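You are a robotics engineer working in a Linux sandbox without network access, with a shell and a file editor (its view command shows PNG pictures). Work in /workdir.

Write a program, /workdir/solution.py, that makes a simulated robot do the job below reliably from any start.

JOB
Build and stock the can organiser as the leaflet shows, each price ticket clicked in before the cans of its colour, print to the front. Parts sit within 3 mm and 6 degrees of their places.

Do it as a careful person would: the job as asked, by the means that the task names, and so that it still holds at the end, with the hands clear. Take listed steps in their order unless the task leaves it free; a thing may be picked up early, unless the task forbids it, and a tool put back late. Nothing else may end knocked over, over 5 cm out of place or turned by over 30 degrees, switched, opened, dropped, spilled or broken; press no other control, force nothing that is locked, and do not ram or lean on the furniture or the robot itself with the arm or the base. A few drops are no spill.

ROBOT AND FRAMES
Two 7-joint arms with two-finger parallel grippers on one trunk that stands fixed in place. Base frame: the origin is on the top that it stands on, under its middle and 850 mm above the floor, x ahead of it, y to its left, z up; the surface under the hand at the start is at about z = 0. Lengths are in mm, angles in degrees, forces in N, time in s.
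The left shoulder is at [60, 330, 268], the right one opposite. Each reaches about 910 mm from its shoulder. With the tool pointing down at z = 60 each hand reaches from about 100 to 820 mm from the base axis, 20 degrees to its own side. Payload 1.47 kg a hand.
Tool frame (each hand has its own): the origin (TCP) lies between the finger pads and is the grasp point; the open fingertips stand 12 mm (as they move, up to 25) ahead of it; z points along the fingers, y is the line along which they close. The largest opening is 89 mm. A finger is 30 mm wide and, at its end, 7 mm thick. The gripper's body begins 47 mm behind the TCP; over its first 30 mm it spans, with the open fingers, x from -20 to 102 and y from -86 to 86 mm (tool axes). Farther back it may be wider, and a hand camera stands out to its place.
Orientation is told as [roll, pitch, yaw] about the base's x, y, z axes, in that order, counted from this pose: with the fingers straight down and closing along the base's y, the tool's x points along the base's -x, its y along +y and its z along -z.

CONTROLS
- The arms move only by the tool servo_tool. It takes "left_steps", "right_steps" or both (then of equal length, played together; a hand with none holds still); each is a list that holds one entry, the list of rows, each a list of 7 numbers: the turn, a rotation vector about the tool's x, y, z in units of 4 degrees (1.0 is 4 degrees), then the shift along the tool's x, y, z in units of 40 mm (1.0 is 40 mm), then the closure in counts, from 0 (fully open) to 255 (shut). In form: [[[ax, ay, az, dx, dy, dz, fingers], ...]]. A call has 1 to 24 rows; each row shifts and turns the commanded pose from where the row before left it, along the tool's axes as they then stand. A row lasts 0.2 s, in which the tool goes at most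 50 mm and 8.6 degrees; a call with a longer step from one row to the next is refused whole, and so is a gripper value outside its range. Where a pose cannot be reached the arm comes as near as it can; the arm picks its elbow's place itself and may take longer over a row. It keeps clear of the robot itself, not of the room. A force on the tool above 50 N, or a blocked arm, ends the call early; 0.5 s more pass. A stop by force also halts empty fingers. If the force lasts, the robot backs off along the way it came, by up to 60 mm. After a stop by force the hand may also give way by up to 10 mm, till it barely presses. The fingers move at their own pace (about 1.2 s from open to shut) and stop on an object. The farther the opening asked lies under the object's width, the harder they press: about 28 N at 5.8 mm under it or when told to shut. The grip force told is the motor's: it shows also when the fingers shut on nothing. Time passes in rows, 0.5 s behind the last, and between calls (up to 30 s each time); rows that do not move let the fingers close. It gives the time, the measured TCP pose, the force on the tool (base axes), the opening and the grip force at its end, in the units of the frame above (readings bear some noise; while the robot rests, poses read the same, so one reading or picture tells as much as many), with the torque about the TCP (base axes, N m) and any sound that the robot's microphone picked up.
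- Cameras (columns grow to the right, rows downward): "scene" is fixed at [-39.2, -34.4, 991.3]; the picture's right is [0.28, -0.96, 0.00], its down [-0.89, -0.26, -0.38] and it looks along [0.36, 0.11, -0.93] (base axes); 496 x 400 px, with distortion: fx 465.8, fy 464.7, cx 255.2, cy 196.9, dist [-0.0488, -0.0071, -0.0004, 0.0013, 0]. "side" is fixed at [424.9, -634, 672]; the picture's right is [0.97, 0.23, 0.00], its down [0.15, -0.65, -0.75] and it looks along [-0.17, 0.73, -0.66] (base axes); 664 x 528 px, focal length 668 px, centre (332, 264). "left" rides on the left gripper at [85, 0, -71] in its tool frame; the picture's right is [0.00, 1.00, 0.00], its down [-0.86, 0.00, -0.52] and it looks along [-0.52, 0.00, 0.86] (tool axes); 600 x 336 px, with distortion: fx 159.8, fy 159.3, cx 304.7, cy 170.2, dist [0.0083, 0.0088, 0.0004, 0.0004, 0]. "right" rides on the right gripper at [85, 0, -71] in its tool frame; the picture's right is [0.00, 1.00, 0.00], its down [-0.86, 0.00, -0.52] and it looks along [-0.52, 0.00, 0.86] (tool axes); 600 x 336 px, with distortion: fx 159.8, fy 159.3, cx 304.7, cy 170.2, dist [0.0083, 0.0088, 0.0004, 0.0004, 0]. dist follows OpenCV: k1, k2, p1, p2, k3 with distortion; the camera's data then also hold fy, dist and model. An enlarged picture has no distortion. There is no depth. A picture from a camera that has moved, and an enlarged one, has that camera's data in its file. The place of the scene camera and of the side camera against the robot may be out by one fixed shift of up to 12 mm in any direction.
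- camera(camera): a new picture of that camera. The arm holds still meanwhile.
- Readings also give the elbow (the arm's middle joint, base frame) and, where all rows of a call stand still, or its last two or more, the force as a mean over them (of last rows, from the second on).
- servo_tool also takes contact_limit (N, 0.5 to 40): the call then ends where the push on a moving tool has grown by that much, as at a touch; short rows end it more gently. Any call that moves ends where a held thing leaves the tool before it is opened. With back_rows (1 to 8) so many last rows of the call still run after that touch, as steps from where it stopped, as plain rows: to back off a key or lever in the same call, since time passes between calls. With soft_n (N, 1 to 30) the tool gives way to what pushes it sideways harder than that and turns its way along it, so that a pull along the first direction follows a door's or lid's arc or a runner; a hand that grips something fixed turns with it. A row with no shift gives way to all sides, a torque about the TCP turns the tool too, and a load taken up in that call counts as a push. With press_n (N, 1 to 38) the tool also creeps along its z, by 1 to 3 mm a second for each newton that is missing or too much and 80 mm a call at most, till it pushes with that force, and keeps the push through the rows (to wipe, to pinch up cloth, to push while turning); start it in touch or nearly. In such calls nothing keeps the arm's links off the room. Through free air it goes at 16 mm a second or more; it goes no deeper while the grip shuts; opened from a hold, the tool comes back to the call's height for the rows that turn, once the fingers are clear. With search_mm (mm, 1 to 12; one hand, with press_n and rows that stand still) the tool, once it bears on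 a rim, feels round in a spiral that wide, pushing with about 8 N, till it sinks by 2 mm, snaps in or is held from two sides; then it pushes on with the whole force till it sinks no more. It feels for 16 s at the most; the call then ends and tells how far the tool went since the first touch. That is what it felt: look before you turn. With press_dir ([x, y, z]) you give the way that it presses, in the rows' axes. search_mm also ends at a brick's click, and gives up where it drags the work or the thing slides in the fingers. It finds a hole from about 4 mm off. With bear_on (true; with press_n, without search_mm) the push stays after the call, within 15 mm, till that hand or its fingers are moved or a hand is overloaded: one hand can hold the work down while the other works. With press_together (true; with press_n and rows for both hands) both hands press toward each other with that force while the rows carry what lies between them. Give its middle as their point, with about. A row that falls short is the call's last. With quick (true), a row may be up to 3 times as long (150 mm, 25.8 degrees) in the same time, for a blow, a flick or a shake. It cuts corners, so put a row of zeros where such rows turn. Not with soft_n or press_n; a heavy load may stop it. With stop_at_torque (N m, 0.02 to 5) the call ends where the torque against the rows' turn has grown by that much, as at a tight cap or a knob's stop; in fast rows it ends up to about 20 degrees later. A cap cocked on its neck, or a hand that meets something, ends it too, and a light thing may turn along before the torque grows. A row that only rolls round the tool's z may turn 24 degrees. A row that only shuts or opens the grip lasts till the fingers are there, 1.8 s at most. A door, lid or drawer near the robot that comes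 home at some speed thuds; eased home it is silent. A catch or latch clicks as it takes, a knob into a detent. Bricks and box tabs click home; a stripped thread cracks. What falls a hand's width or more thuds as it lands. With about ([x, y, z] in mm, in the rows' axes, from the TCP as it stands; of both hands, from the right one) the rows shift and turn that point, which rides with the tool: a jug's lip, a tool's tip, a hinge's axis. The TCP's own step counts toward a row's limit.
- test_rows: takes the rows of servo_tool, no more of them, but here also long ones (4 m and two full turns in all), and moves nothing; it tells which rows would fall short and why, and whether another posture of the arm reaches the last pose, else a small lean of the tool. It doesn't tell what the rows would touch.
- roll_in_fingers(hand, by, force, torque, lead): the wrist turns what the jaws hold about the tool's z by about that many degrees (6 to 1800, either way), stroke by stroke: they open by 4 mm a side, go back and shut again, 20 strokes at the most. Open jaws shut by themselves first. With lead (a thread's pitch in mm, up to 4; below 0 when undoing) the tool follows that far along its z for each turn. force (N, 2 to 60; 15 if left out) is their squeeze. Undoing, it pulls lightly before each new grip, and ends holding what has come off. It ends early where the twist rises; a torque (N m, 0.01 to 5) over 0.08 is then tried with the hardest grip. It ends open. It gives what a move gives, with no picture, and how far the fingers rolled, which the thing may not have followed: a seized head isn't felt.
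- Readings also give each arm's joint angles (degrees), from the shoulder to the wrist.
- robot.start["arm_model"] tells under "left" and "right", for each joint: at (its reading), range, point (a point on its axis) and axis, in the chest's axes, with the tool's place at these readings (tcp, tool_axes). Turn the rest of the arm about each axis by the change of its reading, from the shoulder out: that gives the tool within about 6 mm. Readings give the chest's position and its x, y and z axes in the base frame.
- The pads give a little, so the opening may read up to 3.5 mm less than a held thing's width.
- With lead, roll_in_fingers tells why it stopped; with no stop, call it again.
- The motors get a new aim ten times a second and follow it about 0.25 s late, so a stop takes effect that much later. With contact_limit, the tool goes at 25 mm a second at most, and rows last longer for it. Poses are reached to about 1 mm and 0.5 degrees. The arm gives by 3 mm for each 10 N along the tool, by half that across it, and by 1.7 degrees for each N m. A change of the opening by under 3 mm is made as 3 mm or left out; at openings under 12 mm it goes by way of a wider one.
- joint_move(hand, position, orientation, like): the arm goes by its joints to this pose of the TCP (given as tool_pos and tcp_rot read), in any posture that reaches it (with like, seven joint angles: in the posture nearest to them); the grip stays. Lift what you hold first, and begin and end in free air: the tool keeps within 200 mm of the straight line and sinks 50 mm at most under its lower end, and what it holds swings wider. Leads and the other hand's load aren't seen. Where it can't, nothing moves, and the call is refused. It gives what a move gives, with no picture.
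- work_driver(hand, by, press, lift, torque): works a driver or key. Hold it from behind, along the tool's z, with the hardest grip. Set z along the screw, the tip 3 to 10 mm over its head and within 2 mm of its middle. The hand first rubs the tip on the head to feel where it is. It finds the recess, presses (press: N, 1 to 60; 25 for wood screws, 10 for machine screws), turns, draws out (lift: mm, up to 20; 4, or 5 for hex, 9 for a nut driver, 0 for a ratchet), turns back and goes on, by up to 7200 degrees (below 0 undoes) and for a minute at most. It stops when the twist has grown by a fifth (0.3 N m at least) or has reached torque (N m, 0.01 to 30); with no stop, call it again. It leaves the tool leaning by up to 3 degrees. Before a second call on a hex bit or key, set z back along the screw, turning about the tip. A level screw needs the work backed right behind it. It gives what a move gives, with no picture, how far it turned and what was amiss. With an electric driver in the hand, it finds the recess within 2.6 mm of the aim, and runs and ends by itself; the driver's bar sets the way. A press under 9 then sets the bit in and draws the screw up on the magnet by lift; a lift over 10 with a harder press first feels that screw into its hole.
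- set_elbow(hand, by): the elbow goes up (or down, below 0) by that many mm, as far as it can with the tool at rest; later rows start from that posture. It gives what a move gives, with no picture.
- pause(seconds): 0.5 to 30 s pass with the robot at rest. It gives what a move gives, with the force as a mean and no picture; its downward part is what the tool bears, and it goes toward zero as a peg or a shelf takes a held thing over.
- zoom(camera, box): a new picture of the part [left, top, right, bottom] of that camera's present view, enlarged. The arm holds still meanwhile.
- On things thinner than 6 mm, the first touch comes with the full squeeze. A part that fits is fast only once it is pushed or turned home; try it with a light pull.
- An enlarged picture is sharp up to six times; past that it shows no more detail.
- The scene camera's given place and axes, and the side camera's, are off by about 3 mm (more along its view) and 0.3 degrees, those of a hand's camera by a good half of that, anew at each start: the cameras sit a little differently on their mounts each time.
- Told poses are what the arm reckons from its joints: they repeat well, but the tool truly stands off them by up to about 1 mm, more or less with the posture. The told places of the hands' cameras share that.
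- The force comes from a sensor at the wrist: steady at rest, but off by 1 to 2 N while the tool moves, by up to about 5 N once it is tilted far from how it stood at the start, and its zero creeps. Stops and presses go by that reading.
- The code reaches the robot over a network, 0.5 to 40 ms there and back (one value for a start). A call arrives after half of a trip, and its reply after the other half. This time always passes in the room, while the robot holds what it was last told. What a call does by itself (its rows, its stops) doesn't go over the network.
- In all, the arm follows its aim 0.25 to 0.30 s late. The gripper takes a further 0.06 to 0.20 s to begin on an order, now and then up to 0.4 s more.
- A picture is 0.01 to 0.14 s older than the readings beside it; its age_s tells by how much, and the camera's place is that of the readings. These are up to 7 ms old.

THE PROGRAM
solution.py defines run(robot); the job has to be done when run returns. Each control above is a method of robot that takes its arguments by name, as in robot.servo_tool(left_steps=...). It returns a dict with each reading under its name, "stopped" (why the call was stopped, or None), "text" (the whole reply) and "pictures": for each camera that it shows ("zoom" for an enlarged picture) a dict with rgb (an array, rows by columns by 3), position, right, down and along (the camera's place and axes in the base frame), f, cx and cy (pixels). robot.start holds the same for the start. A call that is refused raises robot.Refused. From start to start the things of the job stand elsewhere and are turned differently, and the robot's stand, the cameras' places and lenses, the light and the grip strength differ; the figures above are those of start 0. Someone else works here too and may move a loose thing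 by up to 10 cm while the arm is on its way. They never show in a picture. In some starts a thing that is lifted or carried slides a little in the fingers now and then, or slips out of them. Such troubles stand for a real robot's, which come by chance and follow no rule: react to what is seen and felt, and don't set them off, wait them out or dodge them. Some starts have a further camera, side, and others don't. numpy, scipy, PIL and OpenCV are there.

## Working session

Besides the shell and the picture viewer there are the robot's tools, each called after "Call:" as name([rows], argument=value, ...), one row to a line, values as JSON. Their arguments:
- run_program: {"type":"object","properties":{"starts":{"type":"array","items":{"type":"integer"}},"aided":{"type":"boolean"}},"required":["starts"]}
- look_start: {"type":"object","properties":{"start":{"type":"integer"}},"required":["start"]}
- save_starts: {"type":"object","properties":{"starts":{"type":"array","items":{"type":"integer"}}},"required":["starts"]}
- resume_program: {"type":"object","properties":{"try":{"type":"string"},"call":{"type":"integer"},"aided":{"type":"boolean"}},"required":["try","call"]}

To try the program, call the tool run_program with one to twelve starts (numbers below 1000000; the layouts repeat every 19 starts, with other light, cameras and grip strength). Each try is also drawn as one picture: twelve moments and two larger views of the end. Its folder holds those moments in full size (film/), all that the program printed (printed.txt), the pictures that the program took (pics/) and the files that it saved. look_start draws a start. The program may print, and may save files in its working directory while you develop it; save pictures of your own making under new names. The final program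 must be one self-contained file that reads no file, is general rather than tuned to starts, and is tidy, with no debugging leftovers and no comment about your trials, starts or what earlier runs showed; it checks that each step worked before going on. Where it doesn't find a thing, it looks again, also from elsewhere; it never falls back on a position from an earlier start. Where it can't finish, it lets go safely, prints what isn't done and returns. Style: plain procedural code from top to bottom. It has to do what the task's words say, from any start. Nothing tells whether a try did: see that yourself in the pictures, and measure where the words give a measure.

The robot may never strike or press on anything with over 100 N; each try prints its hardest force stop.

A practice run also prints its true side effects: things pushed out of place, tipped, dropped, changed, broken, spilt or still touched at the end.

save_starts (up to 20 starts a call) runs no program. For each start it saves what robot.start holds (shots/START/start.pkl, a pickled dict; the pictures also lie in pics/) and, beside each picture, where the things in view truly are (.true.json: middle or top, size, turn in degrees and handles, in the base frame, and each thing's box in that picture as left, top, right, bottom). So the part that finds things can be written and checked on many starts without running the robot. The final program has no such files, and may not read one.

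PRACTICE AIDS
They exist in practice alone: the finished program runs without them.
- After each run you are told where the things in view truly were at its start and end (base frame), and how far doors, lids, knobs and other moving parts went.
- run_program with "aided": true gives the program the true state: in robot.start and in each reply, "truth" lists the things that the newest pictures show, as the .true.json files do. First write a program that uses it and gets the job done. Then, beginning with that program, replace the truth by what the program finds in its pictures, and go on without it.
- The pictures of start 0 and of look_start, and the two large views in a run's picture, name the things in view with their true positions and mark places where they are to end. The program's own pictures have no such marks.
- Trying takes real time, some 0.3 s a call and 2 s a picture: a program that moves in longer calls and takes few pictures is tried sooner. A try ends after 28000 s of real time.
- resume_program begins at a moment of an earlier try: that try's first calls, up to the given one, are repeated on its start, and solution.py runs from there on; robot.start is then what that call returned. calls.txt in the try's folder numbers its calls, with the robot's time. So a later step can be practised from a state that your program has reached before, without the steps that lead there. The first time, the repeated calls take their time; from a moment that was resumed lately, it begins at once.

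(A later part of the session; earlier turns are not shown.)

```bash
cd /workdir && ls && cat build.sh && wc -l src/*.py && cat src/a_model.py
```

```text
build.sh
dev
mont.py
pics
runs
shots
solution.py
src
start0
v
zm.py
#!/bin/bash
# build.sh [final]
cd /workdir
if [ "$1" = final ]; then cat src/[a-e]_*.py | grep -v '# DEV$' > solution.py
else cat src/[a-e]_*.py src/z_dev.py > solution.py; fi
python3 -c "import ast;ast.parse(open('solution.py').read())" && wc -l solution.py
  334 src/a_model.py
  213 src/b_plan.py
  108 src/c_move.py
  354 src/d_see.py
  386 src/e_job.py
   47 src/z_dev.py
 1442 total
"""Build and stock the can organiser.

Lengths are in mm and angles in degrees. A pose is a 4 x 4 matrix in the robot's base frame.
A part's own frame lies in the middle of its body's lower face, x along its width and z up.
"""
from functools import lru_cache
from types import SimpleNamespace

import cv2
import numpy as np
from scipy.optimize import least_squares
from scipy.spatial.distance import cdist
from scipy.spatial.transform import Rotation

HANDS = ("left", "right")

# Width, thickness and height of each body, the cut at its top corners, and where its tabs are.
SIZES = {"tall stop": (52, 4, 75), "low stop": (52, 4, 40), "divider": (140, 4, 55),
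         "ticket": (47, 7, 30), "can": (53, 53, 111)}
CORNER_CUTS = {"tall stop": 8, "low stop": 8, "divider": 15, "ticket": 1}
TABS = {"tall stop": (0,), "low stop": (0,), "divider": (-40, 40), "ticket": (0,), "can": ()}
TAB_WIDTH, TAB_DEPTH = 24, 10
SLOT_SIZE = (24.6, 4.6)
RIM_RADIUS = 22.2
LID_TAB = (13.4, 24, -6.5)
# Weights on red, green and blue that make a thing of each colour stand out from grey.
TINTS = {"red": (1, -0.5, -0.5), "green": (-0.7, 1, -0.3), "blue": (-0.8, 0, 0.8),
         "orange": (0.7, 0, -0.7), "white": (0.33, 0.33, 0.33), "black": (-0.33, -0.33, -0.33)}

# The organiser's base: x runs from its front edge to the back, y to the left.
BASE_SIZE = (190, 226, 18)
LANES = {"black": 66, "orange": 0, "blue": -66}
# The leaflet's steps in order: kind of part, colour, and x, y and yaw of its place on the base.
LEAFLET = (
    [("tall stop", "red", 62, y, -90) for y in (0, -66, 66)]
    + [("low stop", "green", -54, y, -90) for y in (-66, 0, 66)]
    + [("divider", "white", 8, y, 0) for y in (-99, -33, 33, 99)]
    + [("can", colour, 31.5, LANES[colour], 0) for colour in ("orange", "blue", "black")]
    + [("can", colour, -23.6, LANES[colour], 0) for colour in ("orange", "blue", "black")]
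    + [("ticket", colour, -80, LANES[colour], -90) for colour in ("blue", "orange", "black")])

# The rack that the plates come in, and the tray with the cans and tickets.
CARRIER_TOP = 16
RACK_SIZE = (270, 230, CARRIER_TOP)
RACK_SLOTS = ([("tall stop", "red", -58, y, -90) for y in (-72, 0, 72)]
              + [("low stop", "green", -103, y, -90) for y in (-72, 0, 72)]
              + [("divider", "white", 47, y, 0) for y in (-84, -28, 28, 84)])
TICKET_PITCH = 72

# Furniture and goods to keep clear of, as two corners of a box, counted from the rack's middle.
KEEP_OUT = [
    ((-148, 193, 0), (400, 253, 1000)),      # side frame of the shelf
    ((-198, 173, 0), (-143, 273, 180)),      # packets that hang on it
    ((-800, 305, 0), (400, 400, 1000)),      # curtain
    ((322, -1200, 0), (420, 253, 1000)),     # back rail and wall
    ((-5, -1200, 0), (330, -665, 280)),      # bottles
    ((-125, -1200, 0), (0, -720, 135)),      # other cans
    ((147, -505, 0), (330, 0, 60)),          # the leaning leaflet, in steps
    ((175, -505, 0), (330, 0, 130)),
    ((210, -505, 0), (330, 0, 200)),
    ((245, -505, 0), (330, 0, 275))]
MARGINS = (15, 3)

# The arms: shoulder, step from each joint to the next, joint ranges, and capsules round the links
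# of the left arm (link, two ends in that link's frame, radius). The right arm is its mirror image.
SHOULDERS = {"left": (60, 330, 268), "right": (60, -330, 268)}
JOINT_STEPS = [(0, 0, 0), (0, 0, 0), (0, 0, 293), (52.5, 0, 0), (-77.5, 0, 342.5), (0, 0, 0),
               (-76, 0, 97)]
TOOL_LENGTH = 149.9
JOINT_LOW = np.array([-170, -110, -150, 15, -130, -60, -171])
JOINT_HIGH = np.array([170, 110, 150, 176, 130, 150, 171])
LINK_CAPSULES = [
    (0, (0, 0, -100), (0, 0, 0), 50), (0, (0, 10, 0), (0, -50, 0), 50),
    (1, (0, -85, 0), (0, -85, 90), 52), (1, (0, -85, 100), (0, 0, 130), 50),
    (1, (0, 0, 130), (0, 0, 200), 48),
    (2, (0, 0, -93), (52, 0, 0), 48), (2, (52, 0, 0), (52, 30, 0), 48),
    (3, (0, 75, 0), (-67, 70, 57), 48), (3, (-77, 70, 67), (-77, 0, 77), 46),
    (3, (-77, 0, 77), (-77, 0, 177), 46),
    (4, (0, 0, -165), (0, 55, -75), 40), (4, (0, 55, -75), (0, 70, 0), 34),
    (5, (0, 40, 0), (0, -10, 0), 40), (5, (0, 0, 0), (-76, 0, 5), 42),
    (5, (-76, 0, -5), (-76, 0, 95), 42)]
FULL_GAP, GAP_PER_COUNT, SHUT = 88.7, 0.348, 255


# ---------------------------------------------------------------------------------------------
# Poses

def shift(x=0.0, y=0.0, z=0.0):
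    pose = np.eye(4)
    pose[:3, 3] = x, y, z
    return pose


def turn(axis, degrees):
    pose = np.eye(4)
    pose[:3, :3] = Rotation.from_euler(axis, degrees, degrees=True).as_matrix()
    return pose


def upright(x, y, z, yaw=0.0):
    return shift(x, y, z) @ turn("z", yaw)


def nudge(values):
    """The pose for a shift (three numbers) and a rotation vector in degrees (three more)."""
    pose = shift(*values[:3])
    pose[:3, :3] = Rotation.from_rotvec(np.radians(values[3:6])).as_matrix()
    return pose


def inverse(pose):
    return np.linalg.inv(pose)


def transform(pose, points):
    """Points carried by a pose, or by each of a stack of poses."""
    rotation = np.swapaxes(pose[..., :3, :3], -1, -2)
    return np.asarray(points, float) @ rotation + pose[..., None, :3, 3]


def yaw_of(pose):
    return np.degrees(np.arctan2(pose[1, 0], pose[0, 0]))


def wrapped(degrees):
    return (np.asarray(degrees) + 180) % 360 - 180


def apart(a, b):
    """Distance and angle between two poses."""
    angle = Rotation.from_matrix(a[:3, :3].T @ b[:3, :3]).magnitude()
    return np.linalg.norm(a[:3, 3] - b[:3, 3]), np.degrees(angle)


DOWN = turn("y", 180)


# ---------------------------------------------------------------------------------------------
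# Kinematics

def link_frames(hand, joints):
    """Poses of the seven links and the tool, for each row of joint angles."""
    angles = np.radians(np.atleast_2d(joints))
    frame, frames = shift(*SHOULDERS[hand]), []
    for i, step in enumerate(JOINT_STEPS):
        a, b = (2, 0) if i % 2 else (0, 1) if hand == "right" else (1, 0)
        link = np.tile(shift(*step), (len(angles), 1, 1))
        link[:, a, a] = link[:, b, b] = np.cos(angles[:, i])
        link[:, b, a] = np.sin(angles[:, i])
        link[:, a, b] = -link[:, b, a]
        frame = frame @ link
        frames.append(frame)
    frames.append(frame @ shift(z=TOOL_LENGTH) @ np.diag([-1, -1, 1, 1]))
    return np.stack(frames, 1)


def follow(hand, joints, goals, rounds):
    """Bring each posture to its goal pose by least joint motion, as the servo does.

    Returns the joint angles, whether the goal was reached, and how far from singular the arm is.
    """
    joints = np.array(joints, float)
    lever, side = 300.0, 1 if hand == "right" else -1
    for _ in range(rounds + 1):
        frames = link_frames(hand, joints)
        tool = frames[:, 7]
        axes = side * frames[:, :7, :3, 2]
        axes[:, 1::2] = frames[:, 1:7:2, :3, 1]
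        arms = (tool[:, None, :3, 3] - frames[:, :7, :3, 3]) / lever
        jacobian = np.concatenate([np.cross(axes, arms), axes], 2)
        twist = Rotation.from_matrix(goals[..., :3, :3] @ np.swapaxes(tool[:, :3, :3], 1, 2))
        error = np.c_[(goals[..., :3, 3] - tool[:, :3, 3]) / lever, twist.as_rotvec()]
        square = np.swapaxes(jacobian, 1, 2) @ jacobian
        step = (jacobian @ np.linalg.solve(square + 1e-3 * np.eye(6), error[..., None]))[..., 0]
        joints += np.degrees(step / np.maximum(1, 2 * np.abs(step).max(1, keepdims=True)))
    agility = np.sqrt(np.abs(np.linalg.eigvalsh(square)[:, 0]))
    return joints, np.abs(error).max(1) < 2e-3, agility


def in_range(joints):
    return ((joints > JOINT_LOW) & (joints < JOINT_HIGH)).all(-1)


def postures(hand, goal, count=28):
    """Joint angles that reach a pose, with the elbow in many different places."""
    rng = np.random.default_rng(0)
    wrist = transform(goal, [(0, 0, -240)])[0] - SHOULDERS[hand]
    heading = np.degrees(np.arctan2(wrist[1], wrist[0])) * (1 if hand == "right" else -1)
    swing = np.linspace(-110, 110, count)
    seeds = np.tile([heading, 0, 0, 115, 0, 70, 0], (count, 1)).astype(float)
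    seeds[:, 0] += swing
    seeds[:, 1] += rng.uniform(-50, 40, count)
    seeds[:, 2] -= swing * rng.uniform(0.3, 1.1, count)
    spin = yaw_of(inverse(link_frames(hand, seeds[count // 2])[0, 7]) @ goal)
    seeds[:, 6] = spin if hand == "right" else -spin
    joints, reached, _ = follow(hand, seeds, goal, 18)
    joints = wrapped(joints[reached])
    return joints[in_range(joints)]


# ---------------------------------------------------------------------------------------------
# Clearance: the robot is a set of balls, everything else a set of boxes and upright cylinders

@lru_cache(None)
def ball_row(start, end, radius, spacing):
    count = int(np.ceil(np.linalg.norm(np.subtract(end, start)) / spacing)) + 1
    return np.c_[np.linspace(start, end, count), np.full(count, radius)]


def link_balls(hand, frames, links=range(6)):
    """Centres and radii of the balls round these links, for each posture."""
    mirror = (1, 1 if hand == "left" else -1, 1)
    rows = [(link, ball_row(start, end, radius, 40))
            for link, start, end, radius in LINK_CAPSULES if link in links]
    centres = [transform(frames[:, link], balls[:, :3] * mirror) for link, balls in rows]
    return np.concatenate(centres, 1), np.concatenate([balls[:, 3] for _, balls in rows])


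def fingertip(gap):
    """How far the fingertips stand ahead of the TCP at this opening."""
    return 24.5 - 12.5 * (max(gap - 25, 0) / 64) ** 2


@lru_cache(None)
def tool_balls(gap):
    """Balls round the gripper and its camera, in the tool's frame."""
    tip, half = fingertip(gap), gap / 2
    rows = [ball_row((0, -34, -66), (0, 34, -66), 19, 17),
            ball_row((0, -26, -90), (0, 26, -90), 27, 26),
            ball_row((0, -14, -120), (0, 14, -120), 38, 28),
            ball_row((0, 0, -150), (0, 0, -200), 42, 50),
            ball_row((-42, 0, -93), (-42, 0, -106), 16, 13),
            ball_row((40, 0, -100), (78, 0, -88), 14, 19),
            ball_row((88, 0, -78), (97, 0, -84), 17, 10)]
    for side in (-1, 1):
        pad, rib = side * (half + 3.3), side * (half + 8.5)
        for z in (tip - 3.3, tip - 13, tip - 24):
            rows.append(ball_row((-12.7, pad, z), (12.7, pad, z), 3.3, 6.5))
        for z in (tip - 11, tip - 22):
            rows.append(ball_row((-5, rib, z), (5, rib, z), 4, 10))
        rows.append(ball_row((0, side * (half + 8), -24), (0, side * (34 + 0.43 * gap), -45), 15, 14))
    return np.concatenate(rows)


def load_balls(kind, in_hand):
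    """Balls along the lower edge of a held part, in the tool's frame."""
    width = SIZES[kind][0]
    if kind == "can":
        balls = np.r_[[(20 * np.cos(a), 20 * np.sin(a), 6, 6.5) for a in np.arange(0, 6.2, 0.785)],
                      ball_row((0, 0, 27), (0, 0, 80), 26.5, 27)]
    else:
        balls = ball_row((4 - width / 2, 0, 4 - TAB_DEPTH), (width / 2 - 4, 0, 4 - TAB_DEPTH), 4, 15)
    return np.c_[transform(in_hand, balls[:, :3]), balls[:, 3]]


def block(pose, size, radius=0.0):
    """An obstacle that stands on a pose, with its upright edges rounded by the radius."""
    half = np.array(size, float) / 2
    centre = pose @ shift(z=half[2])
    return SimpleNamespace(inward=inverse(centre), half=half - (radius, radius, 0), radius=radius,
                           middle=centre[:3, 3], extent=np.abs(centre[:3, :3]) @ half)


def box(low, high):
    middle = np.add(low, high) / 2
    return block(shift(middle[0], middle[1], low[2]), np.subtract(high, low))


def part_block(part, spread=0.0):
    width, thickness, height = SIZES[part.kind]
    radius = spread + (width / 2 if part.kind == "can" else 0)
    return block(part.pose, (width + 2 * spread, thickness + 2 * spread, height), radius)


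def stand_blocks():
    """The table top, the camera mast with its foot, and the arms' pedestals."""
    found = [box((-900, -1500, -100), (1200, 1500, 0)),
             box((-110, -28, 0), (65, 28, 105)), block(shift(), (92, 92, 95), 46),
             block(shift(12, -4, 100) @ turn("y", -15.3), (70, 70, 900), 35)]
    for x, y, _ in SHOULDERS.values():
        found += [block(shift(x, y), (100, 100, 168), 50), block(shift(x, y), (128, 128, 20), 64)]
    return found


def obstacles(cell, without=None, spread=0.0):
    """The robot's stand, the furniture and the things of the job, as far as they are known."""
    found = stand_blocks() + [box(cell.anchor + low - cell.margin, cell.anchor + high + cell.margin)
                              for low, high in KEEP_OUT if cell.anchor is not None]
    if cell.base is not None:
        found.append(block(cell.base @ shift(z=-BASE_SIZE[2]), BASE_SIZE))
    return found + [part_block(part, spread) for part in cell.parts if part is not without]


def gaps(blocks, centres, radii):
    """For each set of balls, its gap to each of the obstacles, up to 60 mm."""
    found = np.full((len(centres), len(blocks)), 60.0)
    low, high = (centres - radii[:, None]).min((0, 1)), (centres + radii[:, None]).max((0, 1))
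    for i, item in enumerate(blocks):
        if (np.abs(np.clip(item.middle, low, high) - item.middle) - item.extent).max() > 60:
            continue
        x, y, z = (np.abs(transform(item.inward, centres.reshape(-1, 3))) - item.half).T
        flat = (np.sqrt(np.maximum(x, 0) ** 2 + np.maximum(y, 0) ** 2)
                + np.minimum(np.maximum(x, y), 0) - item.radius)
        gap = np.sqrt(np.maximum(flat, 0) ** 2 + np.maximum(z, 0) ** 2) + np.minimum(np.maximum(flat, z), 0)
        found[:, i] = np.minimum((gap.reshape(len(centres), -1) - radii).min(1), 60)
    return found


def tool_gaps(blocks, poses, balls):
    return gaps(blocks, transform(poses, balls[:, :3]), balls[:, 3])


def arm_gaps(blocks, hand, joints, idle):
    """For each posture, the arm's gaps to the obstacles, to its own shoulder and to the idle arm."""
    frames = link_frames(hand, joints)
    centres, radii = link_balls(hand, frames, range(1, 6))
    body = tool_balls(50)
    body = body[body[:, 3] > 10]
    whole = np.concatenate([centres, transform(frames[:, 7], body[:, :3])], 1)
    sizes = np.r_[radii, body[:, 3]]
    other_arm = (cdist(whole.reshape(-1, 3), idle[:, :3]) - idle[:, 3]).min(1).reshape(len(whole), -1)
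    shoulder, shoulder_radii = link_balls(hand, frames, (0, 1))
    wrist = len(link_balls(hand, frames[:1], (1, 2, 3))[1]) + 2
    own = np.linalg.norm(whole[:, wrist:, None] - shoulder[:, None], axis=3) - shoulder_radii
    return np.c_[gaps(blocks, centres, radii), (own.min(2) - sizes[wrist:]).min(1),
                 (other_arm - sizes).min(1)]


def arm_as_balls(hand, joints):
    frames = link_frames(hand, joints)
    centres, radii = link_balls(hand, frames)
    balls = tool_balls(FULL_GAP)
    balls = balls[balls[:, 3] > 10]
    return np.r_[np.c_[centres[0], radii], np.c_[transform(frames[0, 7], balls[:, :3]), balls[:, 3]]]
```

```bash
cd /workdir && cat src/b_plan.py src/c_move.py
```

```text
# ---------------------------------------------------------------------------------------------
# Planning

def other(hand):
    return "left" if hand == "right" else "right"


def travel_time(a, b):
    change = np.abs(a - b)
    return (change.max(-1) + 0.15 * change.sum(-1)) / 60


def route(cell, hand, start, goal):
    """Postures to pass on the way to the goal, each reached by a straight joint move, or None."""
    held = cell.held[hand]
    blocks = obstacles(cell, held and held.part, spread=12)
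    idle = arm_as_balls(other(hand), joints_of(cell, other(hand)))
    balls = tool_balls(round(float(reading(cell, hand, "finger_gap"))))
    if held:
        balls = np.r_[balls, load_balls(held.part.kind, held.in_hand)]

    def spare(joints):
        tools = link_frames(hand, joints)[:, 7]
        return np.c_[tool_gaps(blocks, tools, balls) - 8, arm_gaps(blocks, hand, joints, idle) - 15]

    def free(a, b):
        joints = np.linspace(a, b, int(np.abs(a - b).max() / 3) + 3)
        allowed = np.minimum(spare(joints[[0, -1]]).min(0), 0) - 2
        return all((spare(some) > allowed).all() for some in (joints[1::5], joints))

    if free(start, goal):
        return [goal]
    rng = np.random.default_rng(0)
    share = rng.uniform(0, 1, (400, 1))
    stops = start + share * (goal - start) + rng.normal(size=(400, 7)) * rng.uniform(4, 35, (400, 1))
    for end in (start, goal):
        raised = np.array([shift(z=z) for z in (40, 90, 150)]) @ link_frames(hand, end)[0, 7]
        stops = np.r_[stops, follow(hand, [end] * 3, raised, 8)[0]]
    stops = stops[in_range(stops) & (link_frames(hand, stops)[:, 7, 2, 2] < -0.5)]
    stops = stops[spare(stops).min(1) > 8]
    stops = stops[np.argsort(travel_time(start, stops) + travel_time(stops, goal))][:120]
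    from_start, to_goal = [], []
    for stop in stops:
        first, second = free(start, stop), free(stop, goal)
        if first and second:
            return [stop, goal]
        from_start += [stop] * first
        to_goal += [stop] * second
    pairs = sorted(((a, b) for a in from_start for b in to_goal), key=lambda pair: travel_time(*pair))
    return next(([a, b, goal] for a, b in pairs[:120] if free(a, b)), None)


def stances(blocks, hand, idle, pose, height):
    """Postures this high over a pose from which the servo can come straight down to it, with costs."""
    top = joints = postures(hand, shift(z=height) @ pose)
    fine, cost = np.ones(len(top), bool), np.zeros(len(top))
    for z in np.linspace(height, 0, int(np.ceil(height / 45)) + 1):
        if not fine.any():
            return top[:0], cost[:0]
        joints, reached, agility = follow(hand, joints, shift(z=z) @ pose, 3)
        room = arm_gaps(blocks, hand, joints, idle).min(1)
        fine &= reached & in_range(joints) & (room > 6) & (agility > 0.06)
        margin = np.minimum(joints - JOINT_LOW, JOINT_HIGH - joints).min(1)
        cost = np.maximum(cost, np.maximum(45 - room, 0) ** 2 / 150 + np.maximum(0.2 - agility, 0) * 40
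                          + np.maximum(8 - margin, 0) / 4 + np.abs(joints[:, [2, 4]]).sum(1) / 90)
    return top[fine], cost[fine]


def rest_posture(cell, hand):
    """A high posture as far out as there is room, with the bulge of the shoulder turned to the back."""
    blocks = obstacles(cell)
    joints = np.array([(85, -8, heading - 85, 85, 0, 95, -130) for heading in range(-25, 30, 5)], float)
    frames = link_frames(hand, joints)
    room = np.minimum(gaps(blocks, *link_balls(hand, frames, range(2, 6))),
                      tool_gaps(blocks, frames[:, 7], tool_balls(FULL_GAP))).min(1)
    return joints[np.argmax(np.minimum(room, 50))]


def grasp(kind, spin, lean):
    """The tool's pose in the part's frame, leaning about the line along which the fingers close."""
    if kind == "ticket":
        # By its two ends, and a little to the front, where the dividers leave room.
        hold = upright(0, -4, SIZES[kind][2] + 2, spin + 90)
    else:
        hold = upright(0, 0, SIZES[kind][2] - 14, spin)
    return hold @ turn("y", lean) @ DOWN @ shift(z=-10)


def leans(kind):
    sizes = (7, 10, 14, 20, 30) if kind == "ticket" else (15, 30, 45)
    return [0] + [side * size for size in sizes for side in (1, -1)]


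def grip_width(kind):
    return SIZES[kind][0 if kind == "ticket" else 1]


def open_gap(kind):
    return grip_width(kind) + {"can": 12, "ticket": 12}.get(kind, 18)


def release_gap(kind):
    return grip_width(kind) + {"can": 6, "ticket": 6}.get(kind, 12)


def carry_height(cell, part):
    """How far a part is lifted to pass over everything between its two places."""
    tallest = max(SIZES[item.kind][2] for item in cell.parts
                  if item.kind != "can" or part.kind in ("can", "ticket"))
    return tallest + 16 + (0 if part.kind == "can" else TAB_DEPTH)


def spins_of(kind):
    return np.arange(0, 360, 7.5 if kind == "can" else 180)


def stations(cell, hand, part, tools, gap, wanted=()):
    """Ways to stand over these poses of the tool, one for each spin of a part: spin, posture and cost."""
    blocks, spins, balls = obstacles(cell, part), spins_of(part.kind), tool_balls(gap)
    idle = arm_as_balls(other(hand), cell.rest[other(hand)])
    room = np.min([tool_gaps(blocks, shift(z=z) @ np.array(tools), balls) for z in (0, 12, 30, 60)], (0, 2))
    penalty = np.maximum(9 - room, 0) ** 2 / 5
    chosen, found = [], []
    for i in np.argsort(-room):
        if room[i] > 1.5 and (spins[i] % 180 in wanted or all(abs(wrapped(spins[i] - spin)) > 25 for spin in chosen)):
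            chosen.append(spins[i])
            joints, cost = stances(blocks, hand, idle, tools[i], carry_height(cell, part))
            found += [(spins[i], *q, c + penalty[i]) for q, c in zip(joints, cost)]
    return np.reshape(found, (-1, 9))


def turning_cost(kind, angles):
    """Plates and cans look the same when turned half round, but a ticket is printed on one face only."""
    if kind == "ticket":
        return (angles % 360 != 0) * 1e6
    return (angles % 180 != 0) * 20


def plan_transfer(cell, part, seat):
    """Choose the hand, the grasp and the posture for taking a part that is to go to a pose, or None."""
    best = None
    for lean in leans(part.kind):
        grasps = np.array([grasp(part.kind, spin, lean) for spin in spins_of(part.kind)])
        for hand in sorted(HANDS, key=lambda name: name != cell.active):
            effort = abs(lean) / 5 + (hand != cell.active) * 3
            if best and best.cost < effort + 9:
                continue
            puts = stations(cell, hand, part, seat @ grasps, release_gap(part.kind))
            if not len(puts):
                continue
            picks = stations(cell, hand, part, part.pose @ grasps, open_gap(part.kind), puts[:, 0] % 180)
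            if not len(picks):
                continue
            cost = (effort + turning_cost(part.kind, picks[:, None, 0] - puts[:, 0])
                    + (picks[:, 8] + travel_time(joints_of(cell, hand), picks[:, 1:8]))[:, None]
                    + puts[:, 8] + travel_time(picks[:, None, 1:8], puts[:, 1:8]))
            i, j = np.unravel_index(np.argmin(cost), cost.shape)
            if cost[i, j] < (best.cost if best else 1e3):
                best = SimpleNamespace(hand=hand, cost=cost[i, j], posture=picks[i, 1:8],
                                       grasp=grasp(part.kind, picks[i, 0], lean))
                best.lean = lean  # DEV
    return best


def plan_delivery(cell, hand, seat):
    """The spin that the held part will have at a pose, and the posture over it, or None."""
    held = cell.held[hand]
    tools = [seat @ turn("z", spin) @ inverse(held.in_hand) for spin in spins_of(held.part.kind)]
    puts = stations(cell, hand, held.part, tools, release_gap(held.part.kind), wanted=[0])
    cost = puts[:, 8] + turning_cost(held.part.kind, puts[:, 0]) + travel_time(joints_of(cell, hand), puts[:, 1:8])
    if len(puts) and cost.min() < 1e3:
        return puts[np.argmin(cost), 0], puts[np.argmin(cost), 1:8]
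    return None


def seat_pose(base, step):
    _, _, x, y, yaw = LEAFLET[step]
    return base @ upright(x, y, 0, yaw)


def spare_parts(cell, step):
    """The loose parts that would do for a step, the farthest from the base first."""
    parts = [part for part in cell.parts if part.step is None and (part.kind, part.colour) == LEAFLET[step][:2]]
    return sorted(parts, key=lambda part: -apart(part.pose, cell.base)[0])


def hardest_step(cell, base, limit):
    """The cost of the hardest outer part that is still to come, were the base at this pose."""
    worst = 0
    for step in reversed(range(len(LEAFLET))):
        kind, _, _, y, _ = LEAFLET[step]
        spare = spare_parts(cell, step)[-1:]
        if spare and kind != "can" and abs(y) >= 66 and worst < limit:
            built = [SimpleNamespace(kind=LEAFLET[i][0], pose=seat_pose(base, i)) for i in range(step)]
            later = SimpleNamespace(**{**vars(cell), "base": base, "parts": built + spare})
            plan = plan_transfer(later, spare[0], seat_pose(base, step))
            worst = max(worst, plan.cost if plan else np.inf)
    return worst


def best_slide(cell):
    """How far ahead the base has to be slid so that the hands can reach all of its places."""
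    best, lowest = 0, np.inf
    for distance in (0, 25, -25, 45, -45, 70, 100):
        if lowest < 22 or abs(distance) > 45 and lowest < np.inf:
            break
        cost = hardest_step(cell, shift(distance) @ cell.base, lowest - 4)
        if cost < lowest - 4:
            best, lowest = distance, cost
        log(cell, "   slide", distance, cost)  # DEV
    return best


# ---------------------------------------------------------------------------------------------
# Moving

def call(cell, control, **arguments):
    """Use one of the robot's controls and keep its readings."""
    reply = getattr(cell.robot, control)(**arguments)
    cell.readings.update(reply)
    cell.heard += [sound for sound in ("snap", "thud") if sound in str(reply.get("heard"))]
    return reply


def reading(cell, hand, name):
    return np.array(cell.readings[f"{hand}_{name}"], float)


def joints_of(cell, hand):
    return reading(cell, hand, "joint angles")


def tool_pose(cell, hand):
    return shift(*reading(cell, hand, "tool_pos")) @ turn("xyz", reading(cell, hand, "tcp_rot")) @ DOWN


def counts_for(gap):
    return int(np.clip(round((FULL_GAP - gap) / GAP_PER_COUNT), 0, SHUT))


def servo_rows(cell, hand, rows, **options):
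    """Play rows of turn and shift with the fingers as last ordered. Returns why they were stopped."""
    rows = [[*map(float, row), cell.counts[hand]] for row in rows]
    for first in range(0, len(rows), 24):
        reply = call(cell, "servo_tool", **{f"{hand}_steps": [rows[first:first + 24]]}, **options)
        if reply["stopped"]:
            cell.aim[hand] = tool_pose(cell, hand)
            return reply["stopped"]
    return None


def servo(cell, hand, *legs, **options):
    """Move in straight lines. Each leg is a pose and the length of a row on the way to it."""
    rows = []
    for goal, stride in legs:
        step = inverse(cell.aim[hand]) @ goal
        twist = Rotation.from_matrix(step[:3, :3]).as_rotvec()
        distance, angle = apart(cell.aim[hand], goal)
        count = int(np.ceil(max(distance / stride, angle / 8, 1)))
        for i in range(count):
            along = Rotation.from_rotvec(-twist * i / count).apply(step[:3, 3])
            rows.append(np.r_[np.degrees(twist) / 4, along / 40] / count)
        cell.aim[hand] = goal
    return servo_rows(cell, hand, rows, **options)


def set_fingers(cell, hand, gap):
    if cell.counts[hand] != counts_for(gap):
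        cell.counts[hand] = counts_for(gap)
        servo_rows(cell, hand, [np.zeros(6)])


def travel(cell, hand, goal):
    """Bring an arm to a posture on a way that is clear. Returns why it was stopped."""
    corners = route(cell, hand, joints_of(cell, hand), goal)
    if corners is None:
        return "no clear way"
    # Only on short moves does the arm surely keep to the straight line between two postures.
    stops = [joints_of(cell, hand)]
    for corner in corners:
        places = link_frames(hand, np.linspace(stops[-1], corner, 9))[:, 7, :3, 3]
        length = np.linalg.norm(np.diff(places, axis=0), axis=1).sum()
        count = int(max(length / 230, np.abs(corner - stops[-1])[:6].max() / 50)) + 1
        stops += list(np.linspace(stops[-1], corner, count + 1)[1:])
    for joints in stops[1:]:
        pose = link_frames(hand, joints)[0, 7]
        angles = Rotation.from_matrix((pose @ DOWN)[:3, :3]).as_euler("xyz", degrees=True)
        try:
            reply = call(cell, "joint_move", hand=hand, position=pose[:3, 3].tolist(),
                         orientation=angles.tolist(), like=joints.tolist())
        except cell.robot.Refused as refusal:
            return str(refusal)
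        cell.aim[hand] = tool_pose(cell, hand) if reply["stopped"] else pose
        if reply["stopped"]:
            return reply["stopped"]
    return None


def take_turn(cell, hand):
    """Make room for this arm by sending the other one to its rest."""
    if np.abs(joints_of(cell, other(hand)) - cell.rest[other(hand)]).max() > 5:
        stopped = travel(cell, other(hand), cell.rest[other(hand)])
        if stopped:
            raise RuntimeError(f"the {other(hand)} arm cannot get out of the way: {stopped}")
    cell.active = hand


def hover(cell, hand, poses):
    """Bring a hand to the one of these poses that is easiest to take. Returns whether it did."""
    take_turn(cell, hand)
    blocks = obstacles(cell)
    idle = arm_as_balls(other(hand), joints_of(cell, other(hand)))
    options = []
    for pose in poses:
        if tool_gaps(blocks, pose[None], tool_balls(FULL_GAP)).min() > 10:
            joints, cost = stances(blocks, hand, idle, pose, 0)
            options += zip(cost + travel_time(joints_of(cell, hand), joints), joints)
    options.sort(key=lambda option: option[0])
    return any(travel(cell, hand, joints) is None for _, joints in options[:3])
```

```bash
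cd /workdir && cat src/d_see.py
```

```text
# ---------------------------------------------------------------------------------------------
# Seeing

LEVEL = (9, 9, 0, 0, 0, 9)


def camera_pose(picture):
    pose = shift(*picture["position"])
    pose[:3, :3] = np.transpose([picture["right"], picture["down"], picture["along"]])
    return pose


def as_view(picture, correction):
    """A picture with its colour cast and exposure evened out, and the camera that took it."""
    image = picture["rgb"].astype(np.float32)
    pixels = image.reshape(-1, 3)[::7] + 1
    cast = np.median(pixels / pixels.mean(1, keepdims=True), 0)
    image = image / cast
    return SimpleNamespace(image=(image / np.median(pixels.mean(1))).astype(np.float32),
                           pose=camera_pose(picture) @ correction, f=picture["f"],
                           centre=np.array([picture["cx"], picture["cy"]]), covers=[])


def project(view, points):
    seen = transform(inverse(view.pose), points)
    return seen[..., :2] / np.maximum(seen[..., 2:], 1e-3) * view.f + view.centre


def sample(image, pixels):
    """The image's values at these places (rows by columns by 2), NaN outside of it."""
    pixels = np.clip(pixels, -99, 9999).astype(np.float32)
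    return cv2.remap(image, pixels[..., 0], pixels[..., 1], cv2.INTER_LINEAR,
                     borderMode=cv2.BORDER_CONSTANT, borderValue=(np.nan,) * 3)


def hidden(view, points):
    """Which points have something known between them and the camera."""
    covered = np.zeros(len(points), bool)
    for item in view.covers:
        size = item.half + (item.radius, item.radius, 0)
        start = transform(item.inward, points)
        way = transform(item.inward, [view.pose[:3, 3]]) - start + 1e-9
        a, b = (-size - start) / way, (size - start) / way
        enter, leave = np.minimum(a, b).max(1), np.maximum(a, b).min(1)
        if item.radius > 0:
            pace = np.linalg.norm(way[:, :2], axis=1)
            nearest = -(start * way)[:, :2].sum(1) / pace ** 2
            miss = np.linalg.norm((start + nearest[:, None] * way)[:, :2], axis=1)
            chord = np.sqrt(np.maximum(item.radius ** 2 - miss ** 2, 0)) / pace
            enter, leave = np.maximum(enter, nearest - chord), np.minimum(leave, nearest + chord)
        covered |= (np.maximum(enter, 0.01) < leave) & (enter < 1)
    return covered


def edge_points(corners, colour, spacing):
    """Points along a closed outline: each row holds the place, the direction, and the colour inside."""
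    rows = []
    for a, b in zip(corners, np.roll(corners, -1, 0)):
        length = np.linalg.norm(b - a)
        count = int(max(length / spacing, 3))
        for share in (np.arange(count) + 1) / (count + 1):
            rows.append([*(a + share * (b - a)), *((b - a) / length), *TINTS[colour]])
    return np.array(rows)


def silhouette(view, pose, corners, colour, spacing):
    """Edge points round a convex body as this view shows it, in the body's frame."""
    pixels = project(view, transform(pose, corners)).astype(np.float32)
    hull = cv2.convexHull(pixels, clockwise=False, returnPoints=False)[:, 0]
    return edge_points(corners[hull], colour, spacing)


def rectangle(width, depth, z=0.0):
    """Corners in the order that the edge points of an outline seen from above need."""
    return np.array([(-1, -1, 0), (-1, 1, 0), (1, 1, 0), (1, -1, 0)]) * (width / 2, depth / 2, 0) + (0, 0, z)


def part_edges(view, pose, kind, colour):
    width, thickness, height = SIZES[kind]
    if kind == "can":
        angles = -np.radians(np.arange(0, 360, 7.5))
        across, along = np.c_[np.cos(angles), np.sin(angles)], np.c_[np.sin(angles), -np.cos(angles)]
        return np.c_[across * RIM_RADIUS, np.full(48, height), along, np.zeros(48),
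                     np.tile(TINTS["white"], (48, 1))]
    cut = CORNER_CUTS[kind]
    corners = np.r_[rectangle(width, thickness), rectangle(width, thickness, height - cut),
                    rectangle(width - 2 * cut, thickness, height)]
    return silhouette(view, pose, corners, colour, 4)


def base_edges(view, pose, slots):
    body = np.r_[rectangle(*BASE_SIZE[:2]), rectangle(*BASE_SIZE[:2], -BASE_SIZE[2])]
    rows = [edge_points(transform(slot, rectangle(*SLOT_SIZE)), "black", 5) for slot in slots]
    return np.concatenate([silhouette(view, pose, body, "black", 10)] + rows)


def measure_edges(view, pose, edges, reach):
    """Find each edge point in the picture, up to so many mm from where the pose puts it.

    Returns the points that are in view, their normals in the picture, where they were found
    along these normals, and how distinct they are.
    """
    points = transform(pose, edges[:, :3])
    pixels = project(view, points)
    along = project(view, transform(pose, edges[:, :3] + edges[:, 3:6])) - pixels
    along /= np.linalg.norm(along, axis=1, keepdims=True) + 1e-9
    normals = along[:, ::-1] * (1, -1)
    scale = view.f / np.linalg.norm(points - view.pose[:3, 3], axis=1).mean()
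    span = max(reach * scale, 2.0)
    offsets = np.arange(-np.ceil(span) - 2, np.ceil(span) + 2.1, 0.5)
    lines = pixels[:, None] + offsets[:, None] * normals[:, None]
    colours = sum(sample(view.image, lines + side * along[:, None]) for side in (-1, 0, 1)) / 3
    profile = (colours * edges[:, None, 6:]).sum(2)
    usable = np.isfinite(profile).all(1) & ~hidden(view, points)
    if not usable.any():
        return edges[:0, :3], normals[:0], offsets[:0], offsets[:0]
    profile, brightness = profile[usable], colours[usable].mean(2)
    fall = cv2.GaussianBlur(profile[:, :-4] - profile[:, 4:], (5, 1), 1)
    offsets, rows = offsets[2:-2], np.arange(len(fall))
    best = np.argmax((fall * (1 - 0.5 * (offsets / offsets[-1]) ** 2))[:, 1:-1], 1) + 1
    before, peak, after = fall[rows, best - 1], fall[rows, best], fall[rows, best + 1]
    fine = np.clip(0.5 * (before - after) / np.minimum(before - 2 * peak + after, -1e-6), -1, 1)
    found = (pixels * normals).sum(1)[usable] + offsets[best] + 0.5 * fine
    contrast = peak / (brightness[rows, best + 2] + 0.15)
    return edges[usable, :3], normals[usable], found, np.clip((contrast - 0.04) / 0.12, 0, 1)


def edge_errors(view, pose, measured):
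    points, normals, found, _ = measured
    return (project(view, transform(pose, points)) * normals).sum(1) - found


def fit_pose(view, pose, edges_of, doubt=LEVEL, reaches=(5, 2.5, 1.2)):
    """Shift and turn a pose until the edges lie on those in the picture.

    The doubt says how far the pose may be out along and about each of its own axes.
    Returns the pose and the share of the edge points in view that agree with it.
    """
    scale = view.f / np.linalg.norm(pose[:3, 3] - view.pose[:3, 3])
    values, fitted = np.zeros(7), pose
    for reach in reaches:
        measured = measure_edges(view, fitted, edges_of(fitted), reach)
        if measured[3].sum() < 8:
            return pose, 0.0

        def residuals(trial):
            # The last unknown is how much blur and glare make the outline swell.
            errors = edge_errors(view, pose @ nudge(trial[:6] * doubt), measured) / scale + 0.3 * trial[6]
            return np.r_[np.arcsinh(errors * 8 / reach) * reach / 8 * measured[3], 0.7 * trial]

        values = least_squares(residuals, values).x
        fitted = pose @ nudge(values[:6] * doubt)
    close = np.abs(edge_errors(view, fitted, measured)) < max(0.7 * scale, 0.8)
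    return fitted, np.mean(close & (measured[3] > 0.2))


def camera_correction(views, base, slots):
    """How a camera sits on its mount, from views of the base between which the hand has turned."""
    values = np.zeros(12)
    told = [view.pose for view in views]
    for reach in (6, 3, 1.2):
        pose = base @ nudge(values[6:])
        measured = [measure_edges(view, pose, base_edges(view, pose, slots), reach) for view in views]

        def residuals(trial):
            errors = [trial * (0.3, 0.3, 0.3, 3, 3, 3, 0, 0, 3, 3, 3, 0)]
            for view, start, some in zip(views, told, measured):
                view.pose = start @ nudge(trial[:6])
                errors.append(edge_errors(view, base @ nudge(trial[6:]), some) * some[3])
            return np.concatenate(errors)

        values = least_squares(residuals, values, loss="soft_l1", f_scale=reach / 4).x
    return nudge(values[:6])


def carried(pose, edges):
    return np.c_[transform(pose, edges[:, :3]), edges[:, 3:6] @ pose[:3, :3].T, edges[:, 6:]]


def top_edges(kind, colour):
    """Edge points round the top face of a plate or ticket."""
    width, thickness, height = SIZES[kind]
    return edge_points(rectangle(width - 2 * CORNER_CUTS[kind], thickness, height), colour, 3)


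def rim_edges(radii):
    angles = np.radians(np.arange(0, 360, 3))
    across, along = np.c_[np.cos(angles), np.sin(angles), 0 * angles], np.c_[np.sin(angles), -np.cos(angles), 0 * angles]
    return np.concatenate([np.c_[across * radius + (0, 0, SIZES["can"][2]), along, np.tile(TINTS["white"], (120, 1))]
                           for radius in radii])


def search(view, edges, middle, radius, yaws=(0,), count=1, grain=2.0, lines=False):
    """The upright poses round a middle at which these level edges match the picture best, with scores.

    With lines, it does not matter which side of an edge is the brighter one.
    """
    def directions(x, y):
        return np.stack([x * x - y * y, 2 * x * y] if lines else [x, y], -1)

    extent = int(np.linalg.norm(edges[:, :2], axis=1).max() / grain) + 2
    span = int(radius / grain)
    grid = np.arange(-span - extent, span + extent + 1) * grain
    plane = np.dstack([*np.meshgrid(grid, grid), np.zeros((len(grid),) * 2)]) + middle
    blur = max(0.3 * grain * view.f / np.linalg.norm(view.pose[:3, 3] - middle), 0.7)
    smooth = cv2.GaussianBlur(view.image, (0, 0), blur)
    layers = []
    for level in np.unique(edges[:, [2, 6, 7, 8]], axis=0):
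        colours = sample(smooth, project(view, plane + (0, 0, level[0])))
        tint = (colours @ level[1:]).astype(np.float32)
        x, y = cv2.Sobel(tint, -1, 1, 0) / 4, cv2.Sobel(tint, -1, 0, 1) / 4
        size = np.hypot(x, y) + (0.04 + 0.1 * colours.mean(2)) * (0.25 if lines else 1)
        slope = np.nan_to_num(directions(x / size, y / size))
        layers.append((slope, edges[(edges[:, [2, 6, 7, 8]] == level).all(1)]))
    scores = np.zeros((len(yaws), 2 * span + 1, 2 * span + 1), np.float32)
    for score, yaw in zip(scores, yaws):
        for slope, some in layers:
            some = carried(turn("z", yaw), some)
            columns, rows = np.round(some[:, :2].T / grain).astype(int) + extent
            stencil = np.zeros((2 * extent + 1, 2 * extent + 1, 2), np.float32)
            np.add.at(stencil, (rows, columns), directions(some[:, 4], -some[:, 3]))
            score += cv2.matchTemplate(slope, stencil, cv2.TM_CCORR) / len(edges)
    best, found = scores.max(0), []
    for _ in range(count):
        row, column = np.unravel_index(np.argmax(best), best.shape)
        place = middle + grain * np.array([column - span, row - span, 0])
        found.append((upright(*place, yaws[np.argmax(scores[:, row, column])]), best[row, column]))
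        best[max(row - 12, 0):row + 13, max(column - 12, 0):column + 13] = -1
    return found


def lid_edges():
    """The lines of a can's rim, and those of its tab."""
    tab = edge_points(rectangle(*LID_TAB[:2], SIZES["can"][2]) + (0, LID_TAB[2], 0), "white", 0.1)
    return rim_edges(np.arange(19.6, 22.1, 0.4)), tab


def fit_can(view, pose, reach=6):
    """Find a standing can by its lid, whose tab also tells how it is turned. Returns pose and score."""
    rim, tab = lid_edges()
    (pose, _), = search(view, rim, pose[:3, 3], reach, grain=0.4, lines=True)
    (pose, _), = search(view, np.r_[rim, tab], pose[:3, 3], 3, np.arange(0, 360, 4), grain=0.6, lines=True)
    yaws = yaw_of(pose) + np.arange(-4, 5)
    return search(view, np.r_[rim, tab], pose[:3, 3], 1.3, yaws, grain=0.3, lines=True)[0]


def surface_colours(view, pose, points, normals):
    """The colours at those points of a body's surface that face the camera."""
    world = transform(pose, points)
    sight = view.pose[:3, 3] - world
    facing = (sight * (normals @ pose[:3, :3].T)).sum(1) > 0.12 * np.linalg.norm(sight, axis=1)
    colours = sample(view.image, project(view, world)[None])[0]
    return colours[facing & np.isfinite(colours).all(1) & ~hidden(view, world)]


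def can_colour(view, pose):
    """The colour of a can's shoulder and side, or None if it is none of the three."""
    rings = ((25.3, 103, 0.5), (26.5, 97, 0), (26.5, 88, 0), (26.5, 78, 0), (26.5, 68, 0))
    rows = np.array([(r * np.cos(a), r * np.sin(a), z, np.cos(a), np.sin(a), up)
                     for r, z, up in rings for a in np.radians(np.arange(0, 360, 6))])
    colours = surface_colours(view, pose, rows[:, :3], rows[:, 3:])
    if len(colours) < 15:
        return None
    warmth = (colours[:, 0] - colours[:, 2]) / (colours.sum(1) + 0.3)
    low, high = np.percentile(warmth, (30, 70))
    view.note = (round(low, 2), round(high, 2), round(np.percentile(colours.mean(1), 30), 2), len(colours))  # DEV
    if high > 0.12:
        return "orange"
    if low < -0.08:
        return "blue"
    return "black" if np.percentile(colours.mean(1), 30) < 0.6 else None


def ticket_colour(view, pose):
    top = np.array([(x, y, SIZES["ticket"][2]) for x in range(-18, 19, 2) for y in (-1, 0, 1)])
    colours = surface_colours(view, pose, top, np.tile((0, 0, 1), (len(top), 1)))
    if len(colours) < 15:
        return None
    warmth = np.median((colours[:, 0] - colours[:, 2]) / (colours.sum(1) + 0.3))
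    view.note = (warmth, np.median(colours))  # DEV
    return "orange" if warmth > 0.12 else "blue" if warmth < -0.1 else "black"


def shows_print(view, pose):
    """Whether the face of a ticket that the camera sees bears the white price label."""
    side = np.sign(transform(inverse(pose), [view.pose[:3, 3]])[0, 1])
    points = np.array([(x, 3.5 * side, z) for x in range(-18, 19, 2) for z in range(8, 25, 2)])
    top = np.array([(x, 0, SIZES["ticket"][2]) for x in range(-18, 19, 2)])
    face = surface_colours(view, pose, points, np.tile((0, side, 0), (len(points), 1)))
    edge = surface_colours(view, pose, top, np.tile((0, 0, 1), (len(top), 1)))
    if len(face) < 30 or len(edge) < 5:
        return None
    view.note = (np.percentile(face.min(1), 70), np.median(edge.min(1)))  # DEV
    return np.percentile(face.min(1), 70) > 1.5 * np.median(edge.min(1))


def look(cell, camera, pose=None, size=None):
    """An enlarged view that takes in a box standing on a pose, or else all that the camera sees."""
    lens = cell.robot.start["pictures"][camera]
    frame = np.array(lens["rgb"].shape[1::-1])
    low, high = np.zeros(2), frame
    if camera in HANDS:
        call(cell, "pause", seconds=0.5)
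    if pose is not None:
        mount = tool_pose(cell, camera) @ cell.mounts[camera] if camera in HANDS else camera_pose(lens)
        sight = SimpleNamespace(pose=mount, f=lens["f"], centre=(lens["cx"], lens["cy"]))
        corners = transform(pose, np.r_[rectangle(*size[:2]), rectangle(*size)])
        pixels = np.clip(project(sight, corners), 0, frame)
        half = max(np.max(np.ptp(pixels, axis=0) / frame), 0.17) * frame / 2
        middle = np.clip((pixels.min(0) + pixels.max(0)) / 2, half, frame - half)
        low, high = middle - half, middle + half
    reply = call(cell, "zoom", camera=camera, box=[int(value) for value in (*low, *high)])
    view = as_view(reply["pictures"]["zoom"], cell.corrections.get(camera, np.eye(4)))
    for hand, held in cell.held.items():
        tool, gap = tool_pose(cell, hand), reading(cell, hand, "finger_gap")
        view.covers += [block(tool @ shift(0, side * (gap / 2 + 8), -50), (30, 15, 50 + fingertip(gap)))
                        for side in (-1, 1)] + [block(tool @ shift(z=-200), (44, 120, 160))]
        if held:
            held.part.pose = tool @ held.in_hand
    view.covers += [part_block(part, -3 if part.kind == "can" else -1) for part in cell.parts]
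    return view


def group_edges(view, pose, members):
    """Edge points of several parts, each given with its pose in the frame of the group."""
    return np.concatenate([np.zeros((0, 9))] + [
        carried(local, part_edges(view, pose @ local, part.kind, part.colour)) for part, local in members])


def empty_slots(cell):
    taken = [part.step for part in cell.parts]
    return [seat_pose(np.eye(4), step) @ shift(tab)
            for step, (kind, *_) in enumerate(LEAFLET) if step not in taken for tab in TABS[kind]]


def fit_base(cell, view, pose, reaches=(5, 2.5, 1.2)):
    """Fit the base, with the plates that stand in it."""
    members = [(part, seat_pose(np.eye(4), part.step)) for part in cell.parts
               if part.step is not None and part.kind != "can"]

    def edges_of(trial):
        return np.r_[base_edges(view, trial, empty_slots(cell)), group_edges(view, trial, members)]

    pose, _ = fit_pose(view, upright(*pose[:2, 3], BASE_SIZE[2], yaw_of(pose)), edges_of, reaches=reaches[:2])
    return fit_pose(view, pose, edges_of, (9, 9, 1.5, 0, 0, 9), reaches[1:])


def fit_parts(view, pose, parts, doubt=LEVEL, reaches=(5, 2.5, 1.2)):
    """Fit parts that keep their places to each other. Returns the move that does it, and the share."""
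    members = [(part, inverse(pose) @ part.pose) for part in parts]
    fitted, share = fit_pose(view, pose, lambda trial: group_edges(view, trial, members), doubt, reaches)
    return fitted @ inverse(pose), share
```

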